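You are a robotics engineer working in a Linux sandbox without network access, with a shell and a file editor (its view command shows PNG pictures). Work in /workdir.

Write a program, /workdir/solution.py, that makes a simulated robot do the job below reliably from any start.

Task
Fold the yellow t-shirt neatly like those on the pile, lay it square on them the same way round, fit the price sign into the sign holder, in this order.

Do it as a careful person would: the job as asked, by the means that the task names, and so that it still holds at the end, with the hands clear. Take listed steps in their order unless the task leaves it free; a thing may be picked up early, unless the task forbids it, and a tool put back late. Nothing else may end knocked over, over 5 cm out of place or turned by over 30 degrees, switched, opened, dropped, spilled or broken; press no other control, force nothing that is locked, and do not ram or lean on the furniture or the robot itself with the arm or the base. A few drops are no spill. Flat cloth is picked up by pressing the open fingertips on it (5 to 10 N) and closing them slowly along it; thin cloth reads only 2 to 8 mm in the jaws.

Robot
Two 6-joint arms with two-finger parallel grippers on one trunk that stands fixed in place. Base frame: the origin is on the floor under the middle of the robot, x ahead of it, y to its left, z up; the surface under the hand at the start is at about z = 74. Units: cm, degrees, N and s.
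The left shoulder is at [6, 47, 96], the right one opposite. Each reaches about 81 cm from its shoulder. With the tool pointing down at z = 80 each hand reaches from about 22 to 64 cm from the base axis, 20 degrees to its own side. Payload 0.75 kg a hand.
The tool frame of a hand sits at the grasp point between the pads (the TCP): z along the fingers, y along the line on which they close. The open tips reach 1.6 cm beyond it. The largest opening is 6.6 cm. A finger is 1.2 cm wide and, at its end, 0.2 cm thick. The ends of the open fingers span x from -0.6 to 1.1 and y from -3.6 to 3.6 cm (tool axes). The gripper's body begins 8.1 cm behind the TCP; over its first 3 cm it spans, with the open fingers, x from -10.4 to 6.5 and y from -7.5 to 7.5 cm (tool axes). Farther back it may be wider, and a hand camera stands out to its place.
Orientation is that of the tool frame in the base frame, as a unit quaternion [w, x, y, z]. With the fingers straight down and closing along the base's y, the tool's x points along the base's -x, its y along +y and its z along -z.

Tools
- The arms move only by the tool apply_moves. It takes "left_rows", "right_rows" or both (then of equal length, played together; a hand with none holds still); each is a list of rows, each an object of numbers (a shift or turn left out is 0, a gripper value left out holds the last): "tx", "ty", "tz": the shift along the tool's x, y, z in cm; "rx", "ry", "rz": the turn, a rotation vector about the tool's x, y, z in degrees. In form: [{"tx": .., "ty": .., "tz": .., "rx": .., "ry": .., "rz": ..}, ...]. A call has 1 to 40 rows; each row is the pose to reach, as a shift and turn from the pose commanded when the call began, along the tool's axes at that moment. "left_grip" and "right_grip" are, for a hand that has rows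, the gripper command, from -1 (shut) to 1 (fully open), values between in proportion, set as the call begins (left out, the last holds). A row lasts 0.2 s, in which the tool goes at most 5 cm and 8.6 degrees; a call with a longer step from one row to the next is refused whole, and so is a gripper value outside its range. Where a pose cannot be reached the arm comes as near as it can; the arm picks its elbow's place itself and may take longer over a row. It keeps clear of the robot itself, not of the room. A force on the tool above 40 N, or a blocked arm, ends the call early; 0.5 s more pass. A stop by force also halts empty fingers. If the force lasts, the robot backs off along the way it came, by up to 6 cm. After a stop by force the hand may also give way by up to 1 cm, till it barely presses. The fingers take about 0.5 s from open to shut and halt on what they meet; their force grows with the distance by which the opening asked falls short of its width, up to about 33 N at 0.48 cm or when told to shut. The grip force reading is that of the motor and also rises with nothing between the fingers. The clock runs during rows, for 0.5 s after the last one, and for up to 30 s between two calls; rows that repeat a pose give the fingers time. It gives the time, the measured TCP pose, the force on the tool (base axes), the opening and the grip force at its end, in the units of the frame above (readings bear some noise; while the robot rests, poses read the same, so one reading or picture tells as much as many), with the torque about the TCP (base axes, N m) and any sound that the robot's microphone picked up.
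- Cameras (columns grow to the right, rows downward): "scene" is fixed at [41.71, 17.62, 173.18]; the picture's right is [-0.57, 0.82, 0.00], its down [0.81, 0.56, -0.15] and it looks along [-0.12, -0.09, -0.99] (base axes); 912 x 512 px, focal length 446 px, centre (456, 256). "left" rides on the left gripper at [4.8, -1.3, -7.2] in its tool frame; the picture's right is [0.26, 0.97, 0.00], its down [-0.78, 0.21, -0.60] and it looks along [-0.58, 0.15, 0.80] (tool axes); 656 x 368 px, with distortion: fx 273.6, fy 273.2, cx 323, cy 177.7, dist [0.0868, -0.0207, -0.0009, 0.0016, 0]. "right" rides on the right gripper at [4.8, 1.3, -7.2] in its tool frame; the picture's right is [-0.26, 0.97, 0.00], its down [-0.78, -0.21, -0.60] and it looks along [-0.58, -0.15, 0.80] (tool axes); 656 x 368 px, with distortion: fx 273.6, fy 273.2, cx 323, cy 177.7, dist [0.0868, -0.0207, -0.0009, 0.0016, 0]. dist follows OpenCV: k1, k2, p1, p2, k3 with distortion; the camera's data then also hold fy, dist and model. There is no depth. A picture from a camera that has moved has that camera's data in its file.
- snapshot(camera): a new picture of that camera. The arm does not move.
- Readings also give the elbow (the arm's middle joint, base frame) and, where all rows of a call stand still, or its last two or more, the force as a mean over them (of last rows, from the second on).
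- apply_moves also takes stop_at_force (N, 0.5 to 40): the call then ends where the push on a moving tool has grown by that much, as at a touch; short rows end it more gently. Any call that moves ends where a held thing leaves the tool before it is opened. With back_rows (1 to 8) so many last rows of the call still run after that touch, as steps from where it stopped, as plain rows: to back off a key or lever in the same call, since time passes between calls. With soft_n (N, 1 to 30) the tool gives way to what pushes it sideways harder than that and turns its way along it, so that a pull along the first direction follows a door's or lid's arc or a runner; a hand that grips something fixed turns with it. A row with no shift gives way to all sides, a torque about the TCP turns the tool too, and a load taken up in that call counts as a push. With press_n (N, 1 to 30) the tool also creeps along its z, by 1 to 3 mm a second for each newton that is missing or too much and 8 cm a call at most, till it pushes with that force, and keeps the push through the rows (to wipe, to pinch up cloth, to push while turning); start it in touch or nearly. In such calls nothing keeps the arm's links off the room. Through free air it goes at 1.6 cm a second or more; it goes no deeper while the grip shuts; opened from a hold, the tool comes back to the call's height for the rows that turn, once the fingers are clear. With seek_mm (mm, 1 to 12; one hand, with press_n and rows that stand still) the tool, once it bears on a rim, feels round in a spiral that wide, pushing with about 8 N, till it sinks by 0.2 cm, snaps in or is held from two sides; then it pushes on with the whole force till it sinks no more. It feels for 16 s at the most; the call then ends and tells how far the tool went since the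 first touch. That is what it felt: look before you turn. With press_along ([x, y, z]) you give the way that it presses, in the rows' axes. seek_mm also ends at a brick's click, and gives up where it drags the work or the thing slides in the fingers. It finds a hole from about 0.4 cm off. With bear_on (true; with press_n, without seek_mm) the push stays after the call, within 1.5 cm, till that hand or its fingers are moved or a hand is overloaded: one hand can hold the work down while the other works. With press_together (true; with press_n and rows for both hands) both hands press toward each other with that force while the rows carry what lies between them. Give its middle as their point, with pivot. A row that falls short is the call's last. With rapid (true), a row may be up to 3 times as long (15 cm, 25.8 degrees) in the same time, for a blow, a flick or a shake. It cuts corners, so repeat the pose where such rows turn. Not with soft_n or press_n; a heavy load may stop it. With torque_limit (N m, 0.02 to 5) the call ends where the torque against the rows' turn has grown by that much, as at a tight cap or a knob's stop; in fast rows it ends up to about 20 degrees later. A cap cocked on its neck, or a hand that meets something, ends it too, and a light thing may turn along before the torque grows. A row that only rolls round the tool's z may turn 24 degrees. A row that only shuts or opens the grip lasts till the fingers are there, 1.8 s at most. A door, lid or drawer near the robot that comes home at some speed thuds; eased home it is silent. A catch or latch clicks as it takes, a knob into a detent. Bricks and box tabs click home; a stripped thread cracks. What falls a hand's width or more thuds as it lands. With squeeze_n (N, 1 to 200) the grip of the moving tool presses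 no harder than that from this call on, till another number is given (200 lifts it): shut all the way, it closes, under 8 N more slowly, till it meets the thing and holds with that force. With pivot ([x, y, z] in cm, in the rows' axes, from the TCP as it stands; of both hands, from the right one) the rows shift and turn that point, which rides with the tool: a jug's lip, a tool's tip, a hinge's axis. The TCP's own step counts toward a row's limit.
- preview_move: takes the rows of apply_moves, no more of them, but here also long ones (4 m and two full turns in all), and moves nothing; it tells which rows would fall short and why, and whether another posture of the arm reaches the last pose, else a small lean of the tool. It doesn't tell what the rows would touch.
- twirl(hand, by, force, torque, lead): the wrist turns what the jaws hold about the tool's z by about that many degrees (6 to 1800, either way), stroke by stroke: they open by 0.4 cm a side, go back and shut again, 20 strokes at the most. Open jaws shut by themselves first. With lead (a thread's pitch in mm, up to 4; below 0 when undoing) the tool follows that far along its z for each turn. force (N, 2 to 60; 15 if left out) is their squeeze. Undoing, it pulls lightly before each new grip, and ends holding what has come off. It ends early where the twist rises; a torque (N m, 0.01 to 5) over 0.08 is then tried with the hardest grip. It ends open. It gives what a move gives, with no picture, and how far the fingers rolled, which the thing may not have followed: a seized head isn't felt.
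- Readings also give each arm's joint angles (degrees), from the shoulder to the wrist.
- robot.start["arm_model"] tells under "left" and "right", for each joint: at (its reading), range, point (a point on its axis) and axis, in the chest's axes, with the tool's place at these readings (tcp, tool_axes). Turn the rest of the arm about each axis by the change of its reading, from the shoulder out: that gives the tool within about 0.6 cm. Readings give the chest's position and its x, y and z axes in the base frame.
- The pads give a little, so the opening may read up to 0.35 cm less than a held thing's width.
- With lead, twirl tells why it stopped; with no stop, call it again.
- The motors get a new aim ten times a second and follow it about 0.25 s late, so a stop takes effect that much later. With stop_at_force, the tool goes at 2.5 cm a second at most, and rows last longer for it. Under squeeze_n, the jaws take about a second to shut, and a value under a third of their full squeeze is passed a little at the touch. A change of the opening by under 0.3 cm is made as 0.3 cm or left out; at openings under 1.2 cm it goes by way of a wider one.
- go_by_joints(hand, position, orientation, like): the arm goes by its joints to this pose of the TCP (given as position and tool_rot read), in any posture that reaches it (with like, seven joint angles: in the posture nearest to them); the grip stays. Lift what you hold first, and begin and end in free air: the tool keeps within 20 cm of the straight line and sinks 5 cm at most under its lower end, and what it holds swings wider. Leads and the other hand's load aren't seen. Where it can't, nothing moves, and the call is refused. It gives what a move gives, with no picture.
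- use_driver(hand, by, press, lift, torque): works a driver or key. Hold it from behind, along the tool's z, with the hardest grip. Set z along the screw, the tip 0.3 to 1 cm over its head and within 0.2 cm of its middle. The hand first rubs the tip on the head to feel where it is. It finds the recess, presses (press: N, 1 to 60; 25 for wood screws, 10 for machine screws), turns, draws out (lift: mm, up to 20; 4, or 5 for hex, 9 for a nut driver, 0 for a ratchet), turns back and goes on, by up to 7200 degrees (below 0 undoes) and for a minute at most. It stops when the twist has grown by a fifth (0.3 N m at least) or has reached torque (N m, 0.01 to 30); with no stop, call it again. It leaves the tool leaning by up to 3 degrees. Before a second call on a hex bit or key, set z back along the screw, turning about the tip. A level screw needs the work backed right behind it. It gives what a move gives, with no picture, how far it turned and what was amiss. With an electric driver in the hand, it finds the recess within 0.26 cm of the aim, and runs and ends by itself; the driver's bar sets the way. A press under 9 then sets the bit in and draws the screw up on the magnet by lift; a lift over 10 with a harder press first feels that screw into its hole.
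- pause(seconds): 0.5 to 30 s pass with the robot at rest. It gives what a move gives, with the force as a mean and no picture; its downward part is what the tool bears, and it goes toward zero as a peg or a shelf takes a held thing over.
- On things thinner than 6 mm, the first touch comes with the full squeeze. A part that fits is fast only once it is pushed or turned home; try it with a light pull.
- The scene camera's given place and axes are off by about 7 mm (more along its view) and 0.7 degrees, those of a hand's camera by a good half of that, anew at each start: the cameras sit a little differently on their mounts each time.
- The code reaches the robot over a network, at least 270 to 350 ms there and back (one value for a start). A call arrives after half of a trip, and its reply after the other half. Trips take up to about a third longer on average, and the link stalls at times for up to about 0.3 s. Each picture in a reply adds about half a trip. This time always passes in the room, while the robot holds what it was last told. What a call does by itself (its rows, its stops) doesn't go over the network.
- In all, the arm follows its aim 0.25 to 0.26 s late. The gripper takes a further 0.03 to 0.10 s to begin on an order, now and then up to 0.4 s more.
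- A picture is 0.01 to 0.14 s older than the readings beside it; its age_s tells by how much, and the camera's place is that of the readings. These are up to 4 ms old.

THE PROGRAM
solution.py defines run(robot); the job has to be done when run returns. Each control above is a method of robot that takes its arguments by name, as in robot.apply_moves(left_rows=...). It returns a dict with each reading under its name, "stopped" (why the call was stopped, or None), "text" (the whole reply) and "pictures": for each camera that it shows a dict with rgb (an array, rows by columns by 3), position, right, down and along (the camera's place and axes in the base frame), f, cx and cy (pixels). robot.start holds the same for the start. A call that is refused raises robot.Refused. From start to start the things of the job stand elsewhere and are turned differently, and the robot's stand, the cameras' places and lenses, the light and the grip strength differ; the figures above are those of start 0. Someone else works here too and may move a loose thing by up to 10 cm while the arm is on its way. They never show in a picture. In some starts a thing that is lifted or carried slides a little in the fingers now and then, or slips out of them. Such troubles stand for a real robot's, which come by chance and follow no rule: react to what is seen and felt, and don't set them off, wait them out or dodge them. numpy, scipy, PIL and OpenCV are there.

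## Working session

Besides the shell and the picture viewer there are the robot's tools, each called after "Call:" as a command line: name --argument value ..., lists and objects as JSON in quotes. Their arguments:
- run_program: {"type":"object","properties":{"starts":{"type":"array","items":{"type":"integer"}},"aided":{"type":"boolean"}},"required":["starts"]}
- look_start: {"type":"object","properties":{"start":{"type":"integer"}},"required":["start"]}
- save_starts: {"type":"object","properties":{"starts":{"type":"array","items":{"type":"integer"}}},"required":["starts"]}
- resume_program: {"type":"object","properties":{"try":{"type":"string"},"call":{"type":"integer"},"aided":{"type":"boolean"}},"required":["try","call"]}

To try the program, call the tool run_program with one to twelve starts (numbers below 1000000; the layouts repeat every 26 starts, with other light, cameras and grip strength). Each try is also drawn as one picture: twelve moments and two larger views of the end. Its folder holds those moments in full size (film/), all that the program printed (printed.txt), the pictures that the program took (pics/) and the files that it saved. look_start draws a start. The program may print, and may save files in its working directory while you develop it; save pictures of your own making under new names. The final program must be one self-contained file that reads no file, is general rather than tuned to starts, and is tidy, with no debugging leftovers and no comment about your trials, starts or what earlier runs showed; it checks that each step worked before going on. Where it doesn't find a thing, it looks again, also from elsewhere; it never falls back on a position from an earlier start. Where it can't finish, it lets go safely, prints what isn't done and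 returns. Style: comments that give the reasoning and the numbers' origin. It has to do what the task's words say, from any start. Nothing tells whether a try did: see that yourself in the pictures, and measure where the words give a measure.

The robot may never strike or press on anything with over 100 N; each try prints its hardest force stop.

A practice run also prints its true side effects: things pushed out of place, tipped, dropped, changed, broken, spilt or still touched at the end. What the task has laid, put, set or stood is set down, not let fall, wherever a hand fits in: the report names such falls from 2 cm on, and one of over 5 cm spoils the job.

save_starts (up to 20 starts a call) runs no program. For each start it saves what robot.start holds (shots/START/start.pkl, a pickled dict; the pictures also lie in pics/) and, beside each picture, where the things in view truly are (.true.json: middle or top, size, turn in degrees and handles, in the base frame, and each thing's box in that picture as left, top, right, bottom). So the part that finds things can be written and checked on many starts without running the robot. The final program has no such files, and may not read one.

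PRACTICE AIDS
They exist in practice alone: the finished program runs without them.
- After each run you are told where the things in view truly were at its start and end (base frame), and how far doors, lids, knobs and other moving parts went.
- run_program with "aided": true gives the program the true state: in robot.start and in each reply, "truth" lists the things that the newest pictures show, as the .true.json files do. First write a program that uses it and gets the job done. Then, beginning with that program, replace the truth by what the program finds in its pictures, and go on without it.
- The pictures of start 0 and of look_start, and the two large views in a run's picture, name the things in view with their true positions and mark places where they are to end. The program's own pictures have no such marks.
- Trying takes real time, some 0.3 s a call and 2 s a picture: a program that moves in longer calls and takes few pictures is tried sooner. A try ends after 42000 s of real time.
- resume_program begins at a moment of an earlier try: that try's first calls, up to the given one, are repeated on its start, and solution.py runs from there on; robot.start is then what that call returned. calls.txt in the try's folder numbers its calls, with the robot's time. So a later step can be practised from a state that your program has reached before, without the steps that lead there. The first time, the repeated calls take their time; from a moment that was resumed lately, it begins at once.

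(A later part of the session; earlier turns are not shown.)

```bash
cd /workdir && cat src/p5.py | head -330
```

```text
# ---------------------------------------------------------------- the job

SIDES = {"left": 1, "right": -1}


class Grip(NamedTuple):
    """A pinch of cloth: where, the hand's heading, the jaws' opening, the shift for another try,
    the least tilt of the hand, its roll, which lowers the finger on its right, and how thick
    a good hold reads at least."""
    spot: np.ndarray
    heading: float
    jaws: float
    shift: np.ndarray
    tilt: float = 0.0
    roll: float = 0.0
    thick: float = HELD


class Job:
    def __init__(self, robot):
        self.robot, self.arms = robot, Arms(robot)
        self.camera_error = ()
        self.room = self.home = self.last_view = None
        self.heap_moved = False
        self.taken_at = {}          # for each hand that holds something, the pose it took it in

    # ------------------------------------------------------------ looking

    def picture(self, camera):
        return self.robot.snapshot(camera=camera)["pictures"][camera]

    def scene(self):
        return View(self.picture("scene"), *self.camera_error)

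    def hand_view(self, hand):
        picture = self.picture(hand)
        (read, read_turn), (true, true_turn) = self.arms.reading(hand), self.arms.pose(hand)
        turn, lens = true_turn * read_turn.inv(), np.array(picture["position"]) - read
        return View(picture, true + turn.apply(lens) - read - lens, turn)

    def views(self, *spots):
        """The scene with the hands out of it; then, if more is asked for, each spot from a hand."""
        self.arms.park()
        self.last_view = self.scene()
        yield self.last_view
        for spot in spots:
            hand = min(HANDS, key=lambda hand: distance(hand, spot))
            # The camera sees past the fingers best some 20 cm ahead of a hand held this high.
            out = way(bearing(hand, spot)) * max(distance(hand, spot) - 20, 24)
            self.arms.go(hand, radial(hand, at(SHOULDER[hand] + out, 112), 10), jaws=6.6, hold=2)
            view = self.hand_view(hand)
            self.arms.park()
            yield view

    def search(self, finder, *spots):
        return next((found for found in map(finder, self.views(*spots)) if found is not None), None)

    def find(self, what, finder, *spots):
        found = self.search(finder, *spots)
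        if found is None:
            raise Trouble(f"the {what} is not to be seen")
        return found

    def disturbed(self):
        """Whether there now is cloth where the last look showed bare table: someone has moved it."""
        bare = ndimage.binary_erosion(Chart.of(self.last_view, "table", TABLE) > 0.5, iterations=3)
        view = self.scene()
        # The darkest sides of the arms may take on any hue.
        area = np.sum(bare & (Chart.of(view, "cloth", TABLE) > 0.5) & (Chart.of(view, "light", TABLE) > -0.5)) * Chart.STEP ** 2
        log('DISTURBED', area)  #DEV
        return area > 12

    def calibrate(self):
        """Show the shut fingertips to the scene camera, to make arms and camera agree."""
        arms, picture = self.arms, self.picture("scene")
        empty, sightings = View(picture), []
        # Wrists bent down and up by turns, which tells the forearm's error from the waist's.
        for count, (z, dx, dy, least) in enumerate([(104, 8, 10, 30), (104, -4, 10, 30), (94, -4, 10, 85), (94, 8, 10, 85),
                                                    (98, 2, 14, 85), (108, 2, 7, 60)]):
            if count >= 4 and all(sum(seen[0] == hand for seen in sightings) >= 3 for hand in HANDS):
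                break
            axis = empty.axes[2]
            middle = np.clip(empty.position + axis * (z - empty.position[2]) / axis[2], (36, -6, z), (46, 12, z))
            poses = {}
            for hand, side in SIDES.items():
                point = middle + vec(dx, dy * side, 0)
                # Seen from less than 60 degrees off its length, the gripper hides its fingertips.
                tilts = [tilt for tilt in range(least, 90, 5)
                         if aim(bearing(hand, point), tilt).apply(UP) @ unit(point - empty.position) < 0.5]
                poses[hand] = leaned(hand, point, aim(bearing(hand, point), min(tilts, default=90)))
            arms.move({hand: [pose] for hand, pose in poses.items()}, dict.fromkeys(HANDS, 0), hold=2)
            view = self.scene()
            for hand in HANDS:
                point, turn = arms.reading(hand)
                tip = point + TIP * turn.apply(UP)
                offset = fingertip_offset(view, empty, tip, turn.apply(UP))
                if offset is not None:
                    sightings.append((hand, (point, turn), view.project(tip + offset)))
        self.camera_error, errors = fit_errors(picture, sightings)
        log('CAL', len(sightings), self.camera_error[0], self.camera_error[1].as_rotvec(degrees=True), *errors.values())  #DEV
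        for hand in HANDS:
            arms.set_errors(hand, errors[hand])

    def survey(self):
        """Find the holder, the sign and the pile, and map the table."""
        self.arms.park()
        self.calibrate()
        ahead = [vec(x, y, 0) for x in (40, 60) for y in (-15, 15)]
        holder = self.find("sign holder", find_holder, *ahead)
        sign = self.find("sign", lambda view: find_sign(view, holder), holder(-10), holder(-10, -12), holder(10))
        self.home = self.find("pile", find_pile, *ahead[::-1])
        self.room = Room(self.last_view, holder, sign, self.home)
        log('SURVEY', holder, sign, self.home, 'edge', self.room.edge)  #DEV

    def check_things(self):
        """Note where pile and sign are in the last view, in case someone has moved them."""
        room, view = self.room, self.last_view
        room.sign, pile = find_sign(view, room.holder) or room.sign, find_pile(view, room.pile)
        if pile and not pile.near(room.pile, 1.5, 8):
            log('PILE MOVED', room.pile, pile)  #DEV
            self.home = Place(self.home.origin + pile.origin - room.pile.origin,
                              self.home.heading + pile.heading - room.pile.heading)
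            room.pile = pile

    def hover(self, points):
        """Bring the hands over these points. False if things were moved since the last look."""
        self.arms.move({hand: [radial(hand, at(point, 93))] for hand, point in points.items()})
        return not self.disturbed()

    def look_again(self):
        next(self.views())
        self.check_things()

    # ------------------------------------------------------------ the pile

    def drag(self, hand, start, shift, turn, jaws):
        """Press the open fingertips on something and draw it along by friction, turning it."""
        arms, heading = self.arms, bearing(hand, start + shift / 2)
        shift = shift + 0.6 * unit(shift)         # the soft arm ends about that short
        steps = [(start + shift * share, heading + turn * (share - 0.5)) for share in np.linspace(0, 1, 7)]
        tilt = next((tilt for tilt in range(10, 47, 3) if all(posture(hand, *touching(*step, tilt))[0] > 1 for step in steps)), 47)
        poses = [touching(*step, tilt) for step in steps]
        arms.touch_down({hand: poses[0]}, {hand: jaws})
        arms.press(hand, 8)
        off = arms.aimed[hand][0] - poses[0][0]
        arms.go(hand, *[(point + off, rotation) for point, rotation in poses[1:]], step=1, hold=1, **arms.pressing(hand, 8))
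        arms.lift([hand], 8)

    def bring_pile(self):
        """Draw the pile to where both hands reach it."""
        room = self.room
        for count in range(5):
            _, stroke = room.plan(self.home)
            log('PLAN', _, stroke)  #DEV
            if stroke is None:
                return
            if self.hover({stroke.hand: stroke.start}):
                self.drag(stroke.hand, at(stroke.start, PILE_TOP), stroke.shift, stroke.pile.heading - room.pile.heading, 6.6)
                room.pile = self.find("pile", lambda view: find_pile(view, stroke.pile), stroke.pile.origin)
                log('PILE want', stroke.pile, 'got', room.pile, room.lay_cost(room.pile.origin, room.pile.heading))  #DEV
                if room.lay_cost(room.pile.origin, room.pile.heading) < 2.5 + 1.5 * count and room.return_cost(self.home) < 10:
                    return
            else:
                self.look_again()
        # Stretched arms still lay the shirt well up to a cost of about 20.
        if room.lay_cost(room.pile.origin, room.pile.heading) > 25:
            raise Trouble("the pile does not come within reach")

    def push_pile(self):
        """Push the pile homeward by its lowest shirt; pressing on top would only shift the new one."""
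        arms, room = self.arms, self.room
        if self.home.near(room.pile, *MAY_STAY) or room.push_home(self.home) is None:
            return
        rim = room.pile.to_base(Likeness.POINTS)
        stack = self.find("pile", lambda view: Likeness(view, room.pile) if view.sees(rim).mean() > 0.55 else None, room.pile.origin)
        for _ in range(8):
            stroke = None if self.home.near(room.pile, *MAY_STAY) else room.push_home(self.home)
            if stroke is None:
                break
            log('PUSH', stroke)  #DEV
            hand, along = stroke.hand, unit(stroke.shift)
            length = np.linalg.norm(stroke.shift) + 0.5      # the soft arm ends about that short
            points = [at(stroke.start + along * s, TABLE + 1.3) for s in (*np.linspace(-RUN_UP, length, 5), length - 2.5)]
            poses = [touching(point, *level(hand, point, stroke.heading, 25)) for point in points]
            if self.hover({hand: points[0]}):
                arms.go(hand, leaned(hand, poses[0][0] + UP * 9, poses[0][1]), jaws=0)
                arms.go(hand, (poses[0][0] + UP * 7 - at(arms.lag(hand), 0), poses[0][1]))
                arms.go(hand, (arms.aimed[hand][0] - UP * 7, poses[0][1]), step=2)
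                lag = arms.lag(hand)
                arms.go(hand, *[(point - lag, turn) for point, turn in poses], step=1)
                arms.lift([hand], 10)
            room.pile = self.find("pile", lambda view: stack.find(view, stroke.pile), stroke.pile.origin)
            log('PILE want', stroke.pile, 'got', room.pile, 'home', self.home)  #DEV

    def return_pile(self):
        self.push_pile()
        if not self.home.near(self.room.pile, 4.5, 28):
            raise Trouble("the pile cannot be pushed home")

    # ------------------------------------------------------------ the shirt

    def find_shirt(self):
        """The points that the loose shirt covers, from a view that shows all of it."""
        def whole(view):
            cloth = loose_cloth(view, self.room.pile)
            return cloth if cloth is not None and whole_in_view(view, cloth) else None

        self.look_again()
        part = loose_cloth(self.last_view, self.room.pile)
        if part is not None and whole_in_view(self.last_view, part):
            return part
        spots = [] if part is None else [part.mean(0)]
        return self.find("shirt", whole, *spots, vec(52, 35, 0), vec(42, 22, 0), vec(60, 20, 0))

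    def slide_heap(self, middle, spots, goal):
        """Slide the heap by its top till the right sleeve's spot is at the goal, the other left of it."""
        arms = self.arms
        turn = Rot.from_euler("z", wrap(80 - heading_of(spots["left"] - spots["right"])), degrees=True)
        point, lean = radial("left", at(middle, TABLE + 2.6))
        arms.go("left", (point + UP * 6, lean), (point, lean), jaws=6.6, step=3)
        arms.set_jaws({"left": 0})
        end = leaned("left", at(goal + turn.apply(middle - spots["right"]), TABLE + 3.5), turn * aim(bearing("left", point)))
        for _ in range(3):                        # the loose folds give, which the robot reports as a loss
            if arms.go("left", end, step=3):
                break
        arms.set_jaws({"left": 4.3})
        arms.lift(["left"], 14)

    def tow(self, spot, goal):
        """Draw a sleeve's end over the table with the left hand."""
        self.pinch({"left": Grip(spot, bearing("left", spot), 4, -1.2 * way(bearing("left", spot)))})
        turn = self.arms.aimed["left"][1]
        self.carry({"left": [leaned("left", at(point, TABLE + 3.5), turn) for point in (spot, goal)]}, step=2)
        self.release(["left"], 3)

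    def place_heap(self, pile):
        """Get the heap clear of a pile at that place, and both sleeves' ends within reach. Gives these."""
        for count in range(5):
            cloth = self.find_shirt()
            # As first found, the right cuff stands open, and its top seems to stick out farthest.
            room, (right, left) = self.room.with_things(pile=pile), sleeve_ends(cloth, 0 if self.heap_moved else -25)
            # A fold of the heap lies on the left sleeve, from 2 cm behind its end on.
            ends = Place(left, heading_of(left - right) - 90)
            spots = {"right": right + 1.5 * ends.left, "left": ends(0.5, -1.2)}
            spare, goal = min(room.pinch_room(hand, spot) for hand, spot in spots.items()), room.heap_place()
            miss = np.linalg.norm(spots["right"] - goal)
            log('HEAP', len(cloth) / 16, cloth.mean(0), *spots.values(), spare, room.to_pile(cloth).min(), goal)  #DEV
            spots = self.cheat(spots, cloth)  #DEV
            if (spare > -0.7 * count and room.to_pile(cloth).min() > -count) or miss < 2:
                return spots
            if self.heap_moved and room.pinch_room("left", spots["right"]) > -2 and miss < 16:
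                if self.hover({"left": spots["right"]}):
                    self.tow(spots["right"], goal)
            elif self.hover({"left": cloth.mean(0)}):
                self.slide_heap(cloth.mean(0), spots, goal)
                self.heap_moved = True
        raise Trouble("the shirt's sleeves do not come within reach")

    def pinch(self, grips):
        """Press the open fingertips on the cloth and shut them along it, hand after hand.
        Gives the headings that the hands came to have."""
        arms, headings = self.arms, {}
        for count in range(4):
            poses = {}
            for hand, grip in grips.items():
                spot = at(grip.spot, self.room.height(grip.spot) + 0.3)
                headings[hand], tilt = level(hand, spot, grip.heading, grip.tilt)
                poses[hand] = swung(touching(spot, headings[hand], tilt), spot, way(headings[hand]), grip.roll)
            arms.touch_down(poses, {hand: grip.jaws for hand, grip in grips.items()})
            for hand in grips:
                arms.press(hand, 6)
                arms.set_jaws({hand: 1.3}, **arms.pressing(hand, 6))
                self.shut_on_cloth(hand)
            self.taken_at.update(poses)
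            # After a miss the fingers try again close by, opened wider. In the end a thin hold has to do.
            grips = {hand: grip._replace(spot=grip.spot + grip.shift, jaws=min(grip.jaws + 0.7, 6.6))
                     for hand, grip in grips.items() if arms.opening(hand) < (grip.thick if count < 2 else HELD)}
            if not grips:
                return headings
            arms.set_jaws({hand: grip.jaws for hand, grip in grips.items()})
        raise Trouble("the fingers get no hold of the cloth")

    def shut_on_cloth(self, hand):
        """Jaws that meet cloth slowly halt at a few newtons; eased and shut anew, they grip fully."""
        arms = self.arms
        point, turn = arms.aimed[hand]
        arms.play({hand: [(point - 0.3 * UP, turn)]}, {hand: 0})
        out = [(arms.opening(hand), arms.reply[hand + "_grip_force"])]  #DEV
        for ease in (0.1, 0.1, 0.3):
            if arms.reply[hand + "_grip_force"] > 14:
                break
            arms.set_jaws({hand: arms.opening(hand) + ease})
            arms.set_jaws({hand: 0})
            out.append((arms.opening(hand), arms.reply[hand + "_grip_force"]))  #DEV
        log('GRIP', hand, out)  #DEV

    def check_hold(self, hands=HANDS):
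        if any(self.arms.opening(hand) < HELD for hand in hands):
            raise Slip("the shirt slipped from the fingers")

    def carry(self, routes, **options):
        """Move the hands with the cloth in them."""
        self.arms.move(routes, stops=1, **options)
        self.check_hold(routes)
        # The soft arms trail by up to 5 cm.
        if any(np.linalg.norm(self.arms.pose(hand)[0] - poses[-1][0]) > 7 for hand, poses in routes.items()):
            raise Trouble("the arms do not get through with the shirt")

    def lead(self, stages, pose):
        """Carry cloth through stages, each a point for each hand's fingertips. What a hand misses
        at one stage is made up for at the next, so that both keep level with each other."""
        arms, extra = self.arms, dict.fromkeys(HANDS, 0)
        for stage in stages:
            self.carry({hand: [pose(hand, point + extra[hand])] for hand, point in stage.items()}, step=2.5)
            extra = {hand: np.clip(extra[hand] + point - arms.tip(hand), -3.5, 3.5) for hand, point in stage.items()}
            log('   miss', *[arms.tip(hand) - point for hand, point in stage.items()])  #DEV
            self.peek()  #DEV

    def release(self, hands, jaws):
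        self.arms.set_jaws(dict.fromkeys(hands, jaws))
        self.arms.lift(hands, 9, step=3)
        self.taken_at.clear()

    def leave_fold(self, outward):
        """Let go of a fold so that the open fingers stroke it flat as they leave it."""
        arms = self.arms
        arms.set_jaws(dict.fromkeys(HANDS, 2.5))
        arms.move({hand: [(point + 3.5 * outward + 0.9 * UP, turn)] for hand, (point, turn) in arms.aimed.items()}, step=1.5)
```

```bash
cd /workdir && sed -n 331,560p src/p5.py
```

```text
        self.release(HANDS, 2.5)

    def let_go(self):
        """Put whatever is held back where it was taken, and clear the hands."""
        arms = self.arms
        held = {hand: pose for hand, pose in self.taken_at.items()
                if arms.opening(hand) > HELD and arms.reply[hand + "_grip_force"] > 2}
        if held:
            arms.move({hand: [leaned(hand, at(point, max(arms.pose(hand)[0][2], point[2] + 5)), turn)]
                       for hand, (point, turn) in held.items()}, step=3)
            arms.move({hand: [(point + UP, turn)] for hand, (point, turn) in held.items()}, step=2, stop_at_force=15)
            self.release(list(held), 6.6)
        arms.park()

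    def lift_heap(self):
        """Take the heap by both sleeves' ends, and draw them out of it."""
        for _ in range(4):
            spots = self.place_heap(self.room.pile)
            if self.hover(spots):
                break
        across = unit(spots["left"] - spots["right"])
        self.pinch({hand: Grip(spots[hand], heading_of(across), 4, -0.7 * side * across) for hand, side in SIDES.items()})
        # The heap's bulk lies on the shoulders, and would wrap round them if they were lifted
        # straight up. Drawn ahead, low and taut, they come out from under it. The right hand has
        # to clear the pile.
        line = Place(spots["left"], -12)
        span = np.linalg.norm(spots["left"] - spots["right"])
        self.carry({"left": [carrying("left", line(ahead, 0, z), 15) for ahead, z in ((1, 79), (8, 82), (18, 88), (18, 96))],
                    "right": [carrying("right", line(ahead, -width, z), 15)
                              for ahead, width, z in ((1, span, 87), (8, span / 2 + 18, 89), (18, 42, 91), (18, 43, 96))]}, step=3)

    def lift_sleeves(self, hem):
        """Take the shirt up again by its sleeves, where they were laid. Gives half the hands' span."""
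        room, spots = self.room, {}
        for hand, side in SIDES.items():
            sleeve = hem.to_base(combinations(np.arange(23, 35, 0.5), SPREAD_FROM[1] + side * np.arange(14, SLEEVE - 0.5, 0.5), [TABLE]))

            def end(view):
                # Well within the cloth, as far out as there is room for a pinch, and near the hands' line.
                solid = np.all([view.sample("cloth", sleeve + way(heading)) > 0.5 for heading in range(0, 360, 60)], 0)
                points = sleeve[solid & (room.pinch_room(hand, sleeve) > -2)]
                own = hem.to_own(points)
                return points[(side * own[:, 1] - 0.2 * np.abs(own[:, 0] - 28.5)).argmax()] if len(points) > 8 else None

            spots[hand] = self.find(f"shirt's {hand} sleeve", end, sleeve.mean(0))
        log('SLEEVES', *[hem.to_own(spot) for spot in spots.values()])  #DEV
        self.hover(spots)
        self.pinch({hand: Grip(spots[hand], hem.heading + 90, 4, -0.7 * side * hem.left) for hand, side in SIDES.items()})
        self.carry({hand: [carrying(hand, at(spot, 96), 15)] for hand, spot in spots.items()}, step=3)
        return np.linalg.norm(spots["left"] - spots["right"]) / 2

    def shake_out(self, hem, half_span):
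        """Shake the shirt out as it hangs by its sleeves, and lay it down face up, its hem there."""
        arms, room, middle = self.arms, self.room, Place(hem(*SPREAD_FROM), hem.heading)

        def routes(*path):
            points = {hand: [middle(ahead, half_span * side, z) for ahead, z in path] for hand, side in SIDES.items()}
            return {hand: [carrying(hand, at(point, max(point[2], room.height(point, 3) + 4)), 15) for point in points[hand]]
                    for hand in HANDS}

        self.carry(routes((12, 117)))
        arms.play(routes(*[(ahead, 117) for ahead in (16, 18, 14, 9, 6, 10, 15, 18, 14, 10, 7, 5, 4, 3)]), rapid=True)
        self.carry(routes((0, 115)), hold=5)
        # The hem hangs 26 to 33 cm under the hands. It has to land early in either case, for cloth
        # that is still slack at the end falls back over the chest in a roll.
        self.carry(routes((-3, 109), (-1.5, 106), (1.5, 99.5), (9, 94), (26, 83), (29.5, 80)), step=3)
        self.release(HANDS, 4)

    def over_seams(self, line):
        """Bring the hands over the side seams of the shirt that should lie at about that line.
        Gives the line as it is seen; None if the shirt doesn't lie flat."""
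        for _ in range(5):
            line = self.search(lambda view: find_flat(view, line), line(-10))
            if line is None:
                break
            self.check_things()
            spots = {hand: line(0, SEAM * side) for hand, side in SIDES.items()}
            beyond = distance("right", spots["right"]) - 70
            if beyond > 2:
                shift = -line.left * (beyond + 1)
                if self.hover({"left": spots["right"]}):
                    self.tow(spots["right"], spots["right"] + shift)
                    line = Place(line.origin + shift, line.heading)
            elif self.hover(spots):
                return line
        return None

    def spread_and_double(self):
        """Spread the shirt out and double it. It is spread anew if it doesn't come to lie flat, and
        put back where it was taken if a hand loses it."""
        hem = None
        for _ in range(6):
            try:
                if hem is None:
                    self.lift_heap()
                    _, place = self.room.flat_place()
                    log('FLAT PLAN', place)  #DEV
                    self.shake_out(place, SLEEVE)
                    hem = place
                line = self.over_seams(Place(hem(HALF), hem.heading))
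                if line:
                    return self.double(line)
                self.shake_out(hem, self.lift_sleeves(hem))
            except Slip:
                log('SLIP')  #DEV
                self.let_go()
        raise Trouble("the shirt does not lie spread out")

    def double(self, line):
        """Lift the shirt by its side seams, at that line across it, and lay it down doubled."""
        room = self.room
        # The left hand creeps ahead by 0.5 cm as it presses. Front and back together read 0.24 cm or
        # more; if it holds the front alone, the back sags and draws the left side into a pleat.
        headings = self.pinch({"left": Grip(line(-0.5, SEAM + 0.3), line.heading + 90, 3.5, -0.3 * line.ahead, thick=0.225),
                               "right": Grip(line(0, 0.3 - SEAM), line.heading + 90, 3.5, 0.4 * line.left, thick=0.16)})
        fold = Place(room.pile(*DOUBLED), room.pile.heading)
        log('DOUBLED PLAN', fold, room.pile)  #DEV

        def pose(hand, point, place=fold):
            # The hands turn with the shirt, lest they curl its sides.
            return carrying(hand, point, 35, headings[hand] + place.heading - line.heading - bearing(hand, point))

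        def stages(place, *path):
            # The left side comes down beside the pile.
            return [{hand: place(along, SEAM * side + 0.3, PILE_TOP + z - 2.5 * (hand == "left")) for hand, side in SIDES.items()}
                    for along, z in path]

        # Both halves must hang free, although a rising arm trails by 5 cm.
        self.carry({hand: [pose(hand, stage[hand], line) for stage in stages(line, (3, 11), (6, 34))] for hand in HANDS}, step=3.5)
        self.carry({hand: [pose(hand, point)] for hand, point in stages(fold, (TRAIL, 32))[0].items()}, step=3.5, hold=3)
        self.lead(stages(fold, (TRAIL, 26), (TRAIL, 20), (TRAIL - 6, 16), (12, 9.5), (5.5, 4), (3, 2.3), (0.8, 1.8)), pose)
        self.leave_fold(-fold.ahead)
        return fold

    def has_hem(self, fold):
        """Raise the right hand in an arc about the left one. If it holds the hem as well as the
        shoulder, that draws the hem's left corner in, and bare table shows where it lay."""
        arms = self.arms
        point, turn = arms.aimed["right"]
        corner = fold.to_base(combinations(np.arange(17, 25, 0.25), np.arange(9, 20, 0.25), [TABLE]))
        corner = corner[self.last_view.sample("cloth", corner) > 0.5]
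        self.carry({"right": [leaned("right", point + UP * z - fold.ahead * back, turn) for z, back in ((5, 0.5), (10, 2))]}, step=2.5)
        bared = np.sum(self.scene().sample("table", corner) > 0.5) / 16
        log('HEM', len(corner) / 16, bared, arms.opening("right"), arms.pose("right")[0] - point)  #DEV
        # Where the corner is out of view, the thickness tells: the shoulder alone reads 0.33 at most.
        if bared > 3 if len(corner) > 400 else arms.opening("right") > 0.35:
            return True
        self.carry({"right": [(point + UP * z - fold.ahead * back, turn) for z, back in ((4, 0.5), (0.6, 0))]}, step=2)
        return False

    def take_crease(self, fold):
        """Pinch the doubled shirt at both ends of its right crease. Gives how far along the pile
        each hand has to set its pinch down, and the hands' headings."""
        arms, pile = self.arms, self.room.pile
        for _ in range(4):
            fold = self.search(lambda view: find_doubled(view, fold), fold(11))
            if fold is None:
                raise Trouble("the shirt does not lie neatly doubled")
            neck = Place(fold(NECK), fold.heading)
            neck = find_collar(self.last_view, neck, PILE_TOP + 1.4) or neck
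            # The left hand's fingers would slide off the pile's end.
            near = max(NEAR_PINCH, -9.7 - pile.to_own(fold.origin)[0])
            spots = {"right": neck(FAR_PINCH - NECK, -CREASE), "left": fold(near, -CREASE)}
            if self.hover(spots):
                break
        # The jaws close across the crease, which forms it. Fingers that both rest on the top sheets
        # leave the hem behind; so the right hand is turned and rolled till one bears on the hem.
        # The other one keeps 1 cm clear of the collar, which it would drag along.
        far = Grip(spots["right"], fold.heading + 33, 5.4, -1.2 * fold.ahead, 35, 6)
        headings = self.pinch({"right": far, "left": Grip(spots["left"], fold.heading - 15, 4, 1.2 * fold.ahead, 45)})
        spots = {hand: arms.tip(hand) for hand in HANDS}
        log('HELD AT', *[fold.to_own(self.arms.tip(hand)) for hand in HANDS], *[pile.to_own(self.arms.tip(hand)) for hand in HANDS], headings)  #DEV
        for ahead, left in ((0.5, -0.5), (-0.9, -1), (1.2, -0.8)):
            if self.has_hem(fold):
                break
            arms.set_jaws({"right": far.jaws})
            headings.update(self.pinch({"right": far._replace(spot=far.spot + ahead * fold.ahead + left * fold.left)}))
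            spots["right"] = arms.tip("right")
        short = np.clip(DOUBLED[0] - pile.to_own(fold.origin)[0], -1.5, 1.5)
        return {hand: pile.to_own(spot)[0] + 0.8 * short for hand, spot in spots.items()}, headings

    def lay(self, along, headings):
        """Hang the doubled shirt from its right crease and lay it on the pile in a Z."""
        pile = self.room.pile

        def pose(hand, point):
            # A hand that twisted would pleat the cloth. Both lean away from each other.
            toward, tilt = (-45, 50) if hand == "left" else (-5, 35)
            lean = Rot.from_rotvec(way(headings[hand] + toward - 90) * tilt, degrees=True)
            return leaned(hand, carrying(hand, point)[0], lean * aim(headings[hand]))

        def stages(*path):
            # The fold's end hangs lower and farther right than the collar's. The left hand makes up
            # for that, which swings the lower edge toward it; so both hands keep ahead while high.
            extra = {"left": vec(1.6, 0.6, 1.0), "right": vec(1.6, 0, 0)}
            return [{hand: pile(*vec(along[hand], left, PILE_TOP + z) + extra[hand] * ramp(z, 2, 10.8)) for hand in HANDS}
                    for left, z in path]

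        self.carry({hand: [pose(hand, at(self.arms.tip(hand), PILE_TOP + 13))] for hand in HANDS}, step=2.5, hold=1)
        self.carry({hand: [pose(hand, stage[hand]) for stage in stages((-1, 25), (-6.5, 38))] for hand in HANDS}, step=3.5, hold=2)
        # The left sleeve and flap go down leftward, and are drawn on a little, which smooths them.
        self.lead(stages((-6.5, 33), (-6.5, 27.5), (-1.5, 22.2), (3, 17.3), (7, 17.3), (11, 17.3), (10.6, 13.2))
                  # The front goes back over them, while the right flap trails under it.
                  + stages((8, 12.3), (4, 10), (-3, 5), (-5.9, 2.9), (-5.9, 2.9)), pose)
        self.leave_fold(-pile.left)

    def fold_shirt(self):
        room = self.room
        cost, stroke = room.plan(self.home)
        if room.with_things(sign=room.sign_aside()).plan(self.home)[0] < cost - 4:
            self.stand_sign(room.sign_aside(), self.pick_sign()[1])
            cost, stroke = room.plan(self.home)
        if stroke:
            self.place_heap(stroke.pile)
        self.bring_pile()
        self.lay(*self.take_crease(self.spread_and_double()))
        state(self, 'laid', room.pile)  #DEV
        self.inspect()  #DEV
        if not self.search(lambda view: packet_is_neat(view, room.pile) or None, room.pile.origin):
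            raise Trouble("the shirt does not lie neatly folded and square on the pile")
```

```bash
cd /workdir && cat src/p6.py src/dev.py dev/e31.py; cat mk.sh final.sh; cat dev/ed.py
```

```text
    # ------------------------------------------------------------ the sign

    def sign_grip(self, place):
        """The tool's turn for a sign at that place: in its plane, tipped just enough for the holder."""
        holder = self.room.holder
        tilt = next((tilt for tilt in range(0, 45, 5) if posture("right", holder(0, 0, 85), aim(holder.heading, tilt))[0] > 1), 45)
        return aim(place.heading, tilt)

    def close_view(self, place):
        """The right hand's view of a place, from where its open fingers frame it."""
        turn = self.sign_grip(place)
        point, turn = leaned("right", at(place.origin, 84.5) + 2 * unit(at(turn.apply([1, 0, 0]), 0)), turn, 0.5)
        if np.linalg.norm(self.arms.pose("right")[0] - point) > 25:
            self.arms.go("right", leaned("right", at(point, 95), turn))
        self.arms.go("right", leaned("right", point + UP * 3, turn), jaws=6.6)
        self.arms.settle("right", (point, turn), tries=2, step=2, hold=1)
        return self.hand_view("right")

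    def straddle(self, place, top):
        """Bring the open fingers down on both sides of an upright sign, 2.2 cm below its top.
        False if they meet something on the way."""
        arms, turn = self.arms, self.sign_grip(place)
        arms.settle("right", (place(0, 0, top + 4), turn), step=2, jaws=5)
        for z in (top + 1.5, top - 0.6, top - 0.6):
            miss = place(0, 0, z) - arms.pose("right")[0]
            if not arms.go("right", (arms.aimed["right"][0] + 0.9 * miss, turn), step=1, hold=1, stop_at_force=18):
                return False
        return np.linalg.norm(place(0, 0, top - 0.6) - arms.pose("right")[0]) < 1

    def shut_on_sign(self):
        self.arms.set_jaws({"right": 0})
        self.taken_at["right"] = self.arms.pose("right")

    def holds_sign(self, width=SIGN_THICK):
        return abs(self.arms.opening("right") - width) < 0.45

    def find_sign_again(self):
        room = self.room
        room.sign = self.find("sign", lambda view: find_sign(view, room.holder), room.sign.origin, room.holder(-10), room.holder(10))
        log('SIGN', room.sign)  #DEV

    def pick_sign(self):
        """Take the sign by its top. Gives its place, and the grip: its foot and turn in the tool's frame."""
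        arms, room = self.arms, self.room
        for _ in range(8):
            view = self.close_view(room.sign)
            sign, look = fit_closely(view, room.sign, SIGN_LOOK, FALLEN_SIGN_LOOK)
            if look is FALLEN_SIGN_LOOK:
                self.stand_sign_up(top_edge(view, sign))
            elif look is SIGN_LOOK:
                sign = Place(sign.origin, nearest_turn(sign.heading, room.holder.heading))
                if self.straddle(sign, TABLE + SIGN_HIGH):
                    self.shut_on_sign()
                    point, turn = arms.pose("right")
                    upright = aim(heading_of(turn.apply([0, 1, 0])) - 90)
                    foot = sign(0, 0, TABLE) - point
                    foot -= upright.apply([0, 1, 0]) * (foot @ upright.apply([0, 1, 0]))     # the jaws centre it
                    if self.holds_sign():
                        # Just clear of the holder, so that it can't fall far.
                        arms.go("right", (arms.aimed["right"][0] + UP * 4.5, turn), step=2.5)
                    if self.holds_sign():
                        return sign, (turn.inv().apply(foot), turn.inv() * upright)
                self.release(["right"], 6.6)
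            self.find_sign_again()
        raise Trouble("the sign cannot be picked up")

    def stand_sign_up(self, lying):
        """Take the fallen sign across its width, and stand it aside with the hand tipped the other
        way. Where the arm has no room for that, the sign is laid there with its top toward the arm."""
        arms, room = self.arms, self.room
        goal, options = room.sign_aside(), []
        for tilt, roll in combinations(range(-30, 51, 5), (0, 180)):
            point, turn = touching(lying(1, 0, TABLE + 0.1), lying.heading + 180, tilt)
            point = point + UP * max(TABLE + 0.1 - point[2] + TIP * np.cos(np.radians(tilt)), 0)
            pick = (point, turn * Rot.from_euler("z", roll, degrees=True))
            foot, ease = lying(-SIGN_HIGH / 2, 0, TABLE + SIGN_THICK / 2) - point, room.ease(pick)
            for upright, yaw in combinations((0, 1), range(0, 360, 20)) if ease > 0 else ():
                change = Rot.from_euler("z", yaw, degrees=True) * Rot.from_rotvec(-90 * upright * lying.left, degrees=True)
                put = (goal(0, 0, TABLE + SIGN_THICK / 2 * (1 - upright)) - change.apply(foot), change * pick[1])
                spare, askew = min(ease, room.ease(put)), abs(wrap(lying.heading + yaw + 180 - bearing("right", goal.origin)))
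                if spare > 0:
                    options.append((min(spare, 1.5) + (3 if upright else -askew / 30) - change.magnitude() / 5, len(options), pick, put))
        if not options:
            raise Trouble("the fallen sign lies out of reach")
        pick, put = max(options)[2:]
        log('STAND UP', pick[0], pick[1].apply(UP), put[0], put[1].apply(UP))  #DEV
        arms.touch_down({"right": pick}, {"right": 6.6})
        self.shut_on_sign()
        # If the jaws tip the sign onto its side, the same move still brings its top up.
        if self.holds_sign(SIGN_WIDE) or self.holds_sign():
            arms.go("right", *[leaned("right", at(point, 84), turn, 0.5) for point, turn in (pick, put)], step=3)
            self.set_down(put)
            room.sign = goal
        else:
            self.release(["right"], 6.6)

    def set_down(self, pose):
        """Lower the sign till it rests on the table, with the hand in this pose, and let go."""
        arms = self.arms
        arms.settle("right", (pose[0] + UP * 0.8, pose[1]), tries=1, step=1.5)
        arms.play({"right": [arms.aimed["right"]] * 5}, **arms.pressing("right", 3))
        self.release(["right"], 6.6)

    @staticmethod
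    def sign_pose(place, z, grip, lean=Rot.identity()):
        """The tool's pose that puts the held sign's foot at that place and height."""
        foot, upright = grip
        turn = lean * aim(place.heading) * upright.inv()
        return at(place.origin, z) - turn.apply(foot), turn

    def stand_sign(self, place, grip):
        """Stand the held sign on the table, and see that it stays."""
        self.arms.go("right", self.sign_pose(place, HOLDER_TOP + 2, grip), step=3)
        if self.holds_sign():
            self.set_down(self.sign_pose(place, TABLE, grip))
        self.room.sign = place
        self.find_sign_again()

    def insert_sign(self, slot, grip):
        """Lead the sign into the slot by one corner, which finds it from half a slot's width off.
        True if it has sunk to the slot's floor."""
        arms = self.arms

        def pose(ahead, left, z, lean):
            lean = Rot.from_rotvec(-lean * (10 * slot.left + 7 * slot.ahead), degrees=True)
            return self.sign_pose(Place(slot(ahead, left), slot.heading), z, grip, lean)

        arms.settle("right", pose(0.5, -0.6, HOLDER_TOP + 1.3, 1), tries=2, step=3)
        if not self.holds_sign():
            return False
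        arms.play({"right": [arms.aimed["right"]] * 8}, **arms.pressing("right", 4))
        for ahead, left, lean in ((0.5, 0.7, 1), (-0.3, 0.4, 1), (0, 0, 0)):
            point, turn = pose(ahead, left, 0, lean)
            arms.go("right", (at(point, arms.aimed["right"][0][2]), turn), step=0.2, hold=4, **arms.pressing("right", 4))
        arms.play({"right": [arms.aimed["right"]] * 5}, **arms.pressing("right", 8))
        point, turn = arms.pose("right")
        log('FOOT', point + turn.apply(grip[0]))  #DEV
        seated = self.holds_sign() and (point + turn.apply(grip[0]))[2] < (SLOT_FLOOR + HOLDER_TOP) / 2
        # The soft arm has been bent against the slot's side, and would spring back on letting go.
        arms.play({"right": [arms.aimed["right"]] * 8}, soft_n=1)
        return seated

    def sign_is_upright(self, slot):
        """Look at the sign in its holder, and right it if it leans in the slot's play.
        False if it isn't there."""
        for _ in range(4):
            view = self.close_view(slot)
            slot, top = fit_closely(view, slot, HOLDER_LOOK)[0] or slot, fit_closely(view, slot, SEATED_SIGN_LOOK)[0]
            log('SEATED', top and slot.to_own(top.origin))  #DEV
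            if top is None:
                return False
            if abs(slot.to_own(top.origin)[1]) < 0.48:
                return True
            if self.straddle(slot, SLOT_FLOOR + SIGN_HIGH):
                self.arms.set_jaws({"right": SIGN_THICK + 0.2})
            self.release(["right"], 6.6)
        raise Trouble("the sign leans in its holder")

    def fit_sign(self):
        arms, room = self.arms, self.room
        self.find_sign_again()
        # After a miss the aim is varied by what the look at the holder may be off.
        for ahead, left in ((0, 0), (0, 0), (0.5, 0.3), (-0.5, -0.3), (0.5, -0.4), (-0.5, 0.4)):
            slot = fit_closely(self.close_view(room.holder), room.holder, HOLDER_LOOK)[0] or room.holder
            sign, grip = self.pick_sign()
            if self.insert_sign(Place(slot(ahead, left), slot.heading), grip):
                self.release(["right"], 6.6)
                if self.sign_is_upright(slot):
                    room.sign = slot
                    return
                self.find_sign_again()
            else:
                arms.lift(["right"], 4, step=2)
                self.stand_sign(sign, grip)
        raise Trouble("the sign does not go into the slot")

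    # ------------------------------------------------------------ the whole

    def attempt(self, what, step):
        """Carry out a step and clear the hands. If it fails, say what is not done, and why."""
        try:
            step()
        except (Trouble, self.robot.Refused) as trouble:
            print(f"Not done: {what}; {trouble}.")
            log('TROUBLE', trouble)  #DEV
            return False
        finally:
            self.let_go()
        return True


def run(robot):
    job = Job(robot)
    if job.attempt("any part of the job", job.survey):
        # The pile goes back to its place, and the sign into its holder, even if the fold fails.
        done = [job.attempt("folding the t-shirt onto the pile", job.fold_shirt),
                job.attempt("pushing the pile back", job.push_pile),
                job.attempt("fitting the price sign", job.fit_sign),
                # The sign may have stood in the way of a push.
                job.attempt("leaving the pile in its place", job.return_pile)]
        if all(done):
            print("Done: the t-shirt lies folded on the pile, and the price sign is in its holder.")

import time, pickle, sys
_F=open('log.txt','w'); _T0=time.time(); _N=[0]
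def log(*a): print(*[np.round(x,2) if isinstance(x,(np.ndarray,float)) else x for x in a],file=_F,flush=True)
Place.__repr__=lambda s:'(%.1f %.1f h%.1f)'%(s.origin[0],s.origin[1],s.heading)
def _note(s,hands):
    L=s.reply; f=sys._getframe(1)
    while isinstance(f.f_locals.get('self'),Arms) and f.f_code.co_name not in('park',): f=f.f_back
    extra=[l[:150] for l in L['text'].split('\n') if l and not l.startswith(('clock','left_','right_','chest','stops so far')) and 'joints allow' not in l]
    log(f"[{_N[0]} {f.f_code.co_name} t={L['clock']} w={time.time()-_T0:.0f}]",' | '.join(f"{h[0]} {np.round(L[h+'_position'],1)} e{np.round(s.lag(h),1)} F{np.round(L[h+'_ft_force']).astype(int)} o{L[h+'_opening']} g{L[h+'_grip_force']} q{np.round(L[h+'_joint angles'][3:]).astype(int)}" for h in hands),extra or '')
Arms.note=_note
def balls(q): return np.array([(0,0,.8,q[0]),(0,0,-2,q[1]),(0,0,-5,q[2])]+[(0,y,-q[3],q[4]) for y in np.linspace(-q[5],q[5],5)]+[(-q[6],y,-q[7],q[8]) for y in(-1,1)]+[(-5,0,-11,q[9]),(q[10],0,-q[11],q[12])]+[(0,0,-z,q[13]) for z in(13,16,19,22)])
BS=[balls([.8,1.5,2.2,9.5,2,5.5,8.2,8.5,2.5,2,4.5,9,2,3.]),balls([0.8,1.2,2.1,8.4,1.5,5.1,8.4,11.,1.2,1.9,4.2,9.,1.7,4.9])]
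def gap(a,b):
    return min((np.linalg.norm((a[0]+a[1].apply(B[:,:3]))[:,None]-(b[0]+b[1].apply(B[:,:3])),axis=-1)-B[:,3][:,None]-B[:,3]).min() for B in BS)
_play=Arms.play
def play(self,rows,*a,**k):
    for h,p in rows.items():
        m=min(posture(h,*q)[0] for q in p)
        if m<0: log('   REACH',_N[0]+1,h,round(m,1))
    n=len(next(iter(rows.values()))); g=[gap(*[rows[h][i] if h in rows else self.aimed[h] for h in HANDS]) for i in range(0,n,2)]
    if min(g)<1: log('   GAP',_N[0]+1,round(min(g),1),int(np.argmin(g))*2,n)
    return _play(self,rows,*a,**k)
Arms.play=play
TRUTH={}
class Spy:
    def __init__(s,r): s.r=r; s.start=r.start; s.Refused=r.Refused; s.keep(r.start); s.saved=[]; s.last=r.start
    def keep(s,res):
        T={}
        for t in res.get('truth') or []: T.setdefault(t['name'],[]).append(t)
        TRUTH.update(T); return T
    def __getattr__(s,k):
        def f(**a):
            res=getattr(s.r,k)(**a); _N[0]+=1
            if 'left_position' in res: s.last=res
            if k=='snapshot':
                T=s.keep(res); s.saved.append({'n':_N[0],'camera':a['camera'],'truth':T,**{q:v for q,v in s.last.items() if q not in('pictures','truth','text')}}); pickle.dump(s.saved,open('snaps.pkl','wb'))
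                log('  snap',_N[0],a['camera'],*([('own',t['own_corners'],t['neck'],t['top_z']) for t in T.get('yellow t-shirt',[])] if a['camera']=='scene' else [(t['centre'],t['yaw'],t['tilt']) for t in T.get('price sign',[])]),*[(t['centre'][:2],t['yaw']+90) for t in T.get('folded yellow t-shirt',[])])
            return res
        return f
_run=run
def run(robot):
    try: main(Spy(robot))
    except Exception as e:
        import traceback; log(traceback.format_exc()); print('EXC',repr(e)[:200])
def cheat(self,spots,cloth):
    t=TRUTH.get('yellow t-shirt')
    if t:
        o=np.array(t[0]['own_corners'])*vec(1,1,0); log('TIPS %.1f %.1f'%(np.linalg.norm(spots['right']-o[2]),np.linalg.norm(spots['left']-o[3])))
    return spots
Job.cheat=cheat
def rel(P):
    t=TRUTH.get('yellow t-shirt')
    if not t: return
    t=t[0]; c=P.to_own(np.array(t['corners']))[:,:2]; c=c[np.argsort(np.arctan2(c[:,1],c[:,0]))]
    log('   REL',P.to_own(np.array(t['own_corners']+[t['neck']]))[:,:2].ravel().round(1).tolist(),c.ravel().round(1).tolist(),t['top_z'])
def state(j,tag,P=None):
    v=next(j.views()); log('STATE',tag,TRUTH.get('yellow t-shirt',[0])[0])
    if P: rel(P)
    return v

Job.inspect=lambda s:None
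Job.peek=lambda s:None
def main(robot): _run(robot)
#!/bin/sh
cd /workdir; cat src/p1.py src/p2.py src/p3.py src/p4.py src/p5.py src/p6.py src/dev.py dev/$1.py > solution.py
#!/bin/sh
cd /workdir; cat src/p1.py src/p2.py src/p3.py src/p4.py src/p5.py src/p6.py | grep -v '#DEV' > ${1:-solution.py}
def P(f): return f if '/' in f else f'/workdir/src/{f}.py'
def sub(f,a,b,n=1):
    f=P(f); s=open(f).read(); assert s.count(a)>=1,(f,a[:50]); open(f,'w').write(s.replace(a,b,n))
def between(f,a,b,new):
    f=P(f); s=open(f).read(); i=s.index(a); j=s.index(b,i) if b else len(s); open(f,'w').write(s[:i]+new+s[j:])
```

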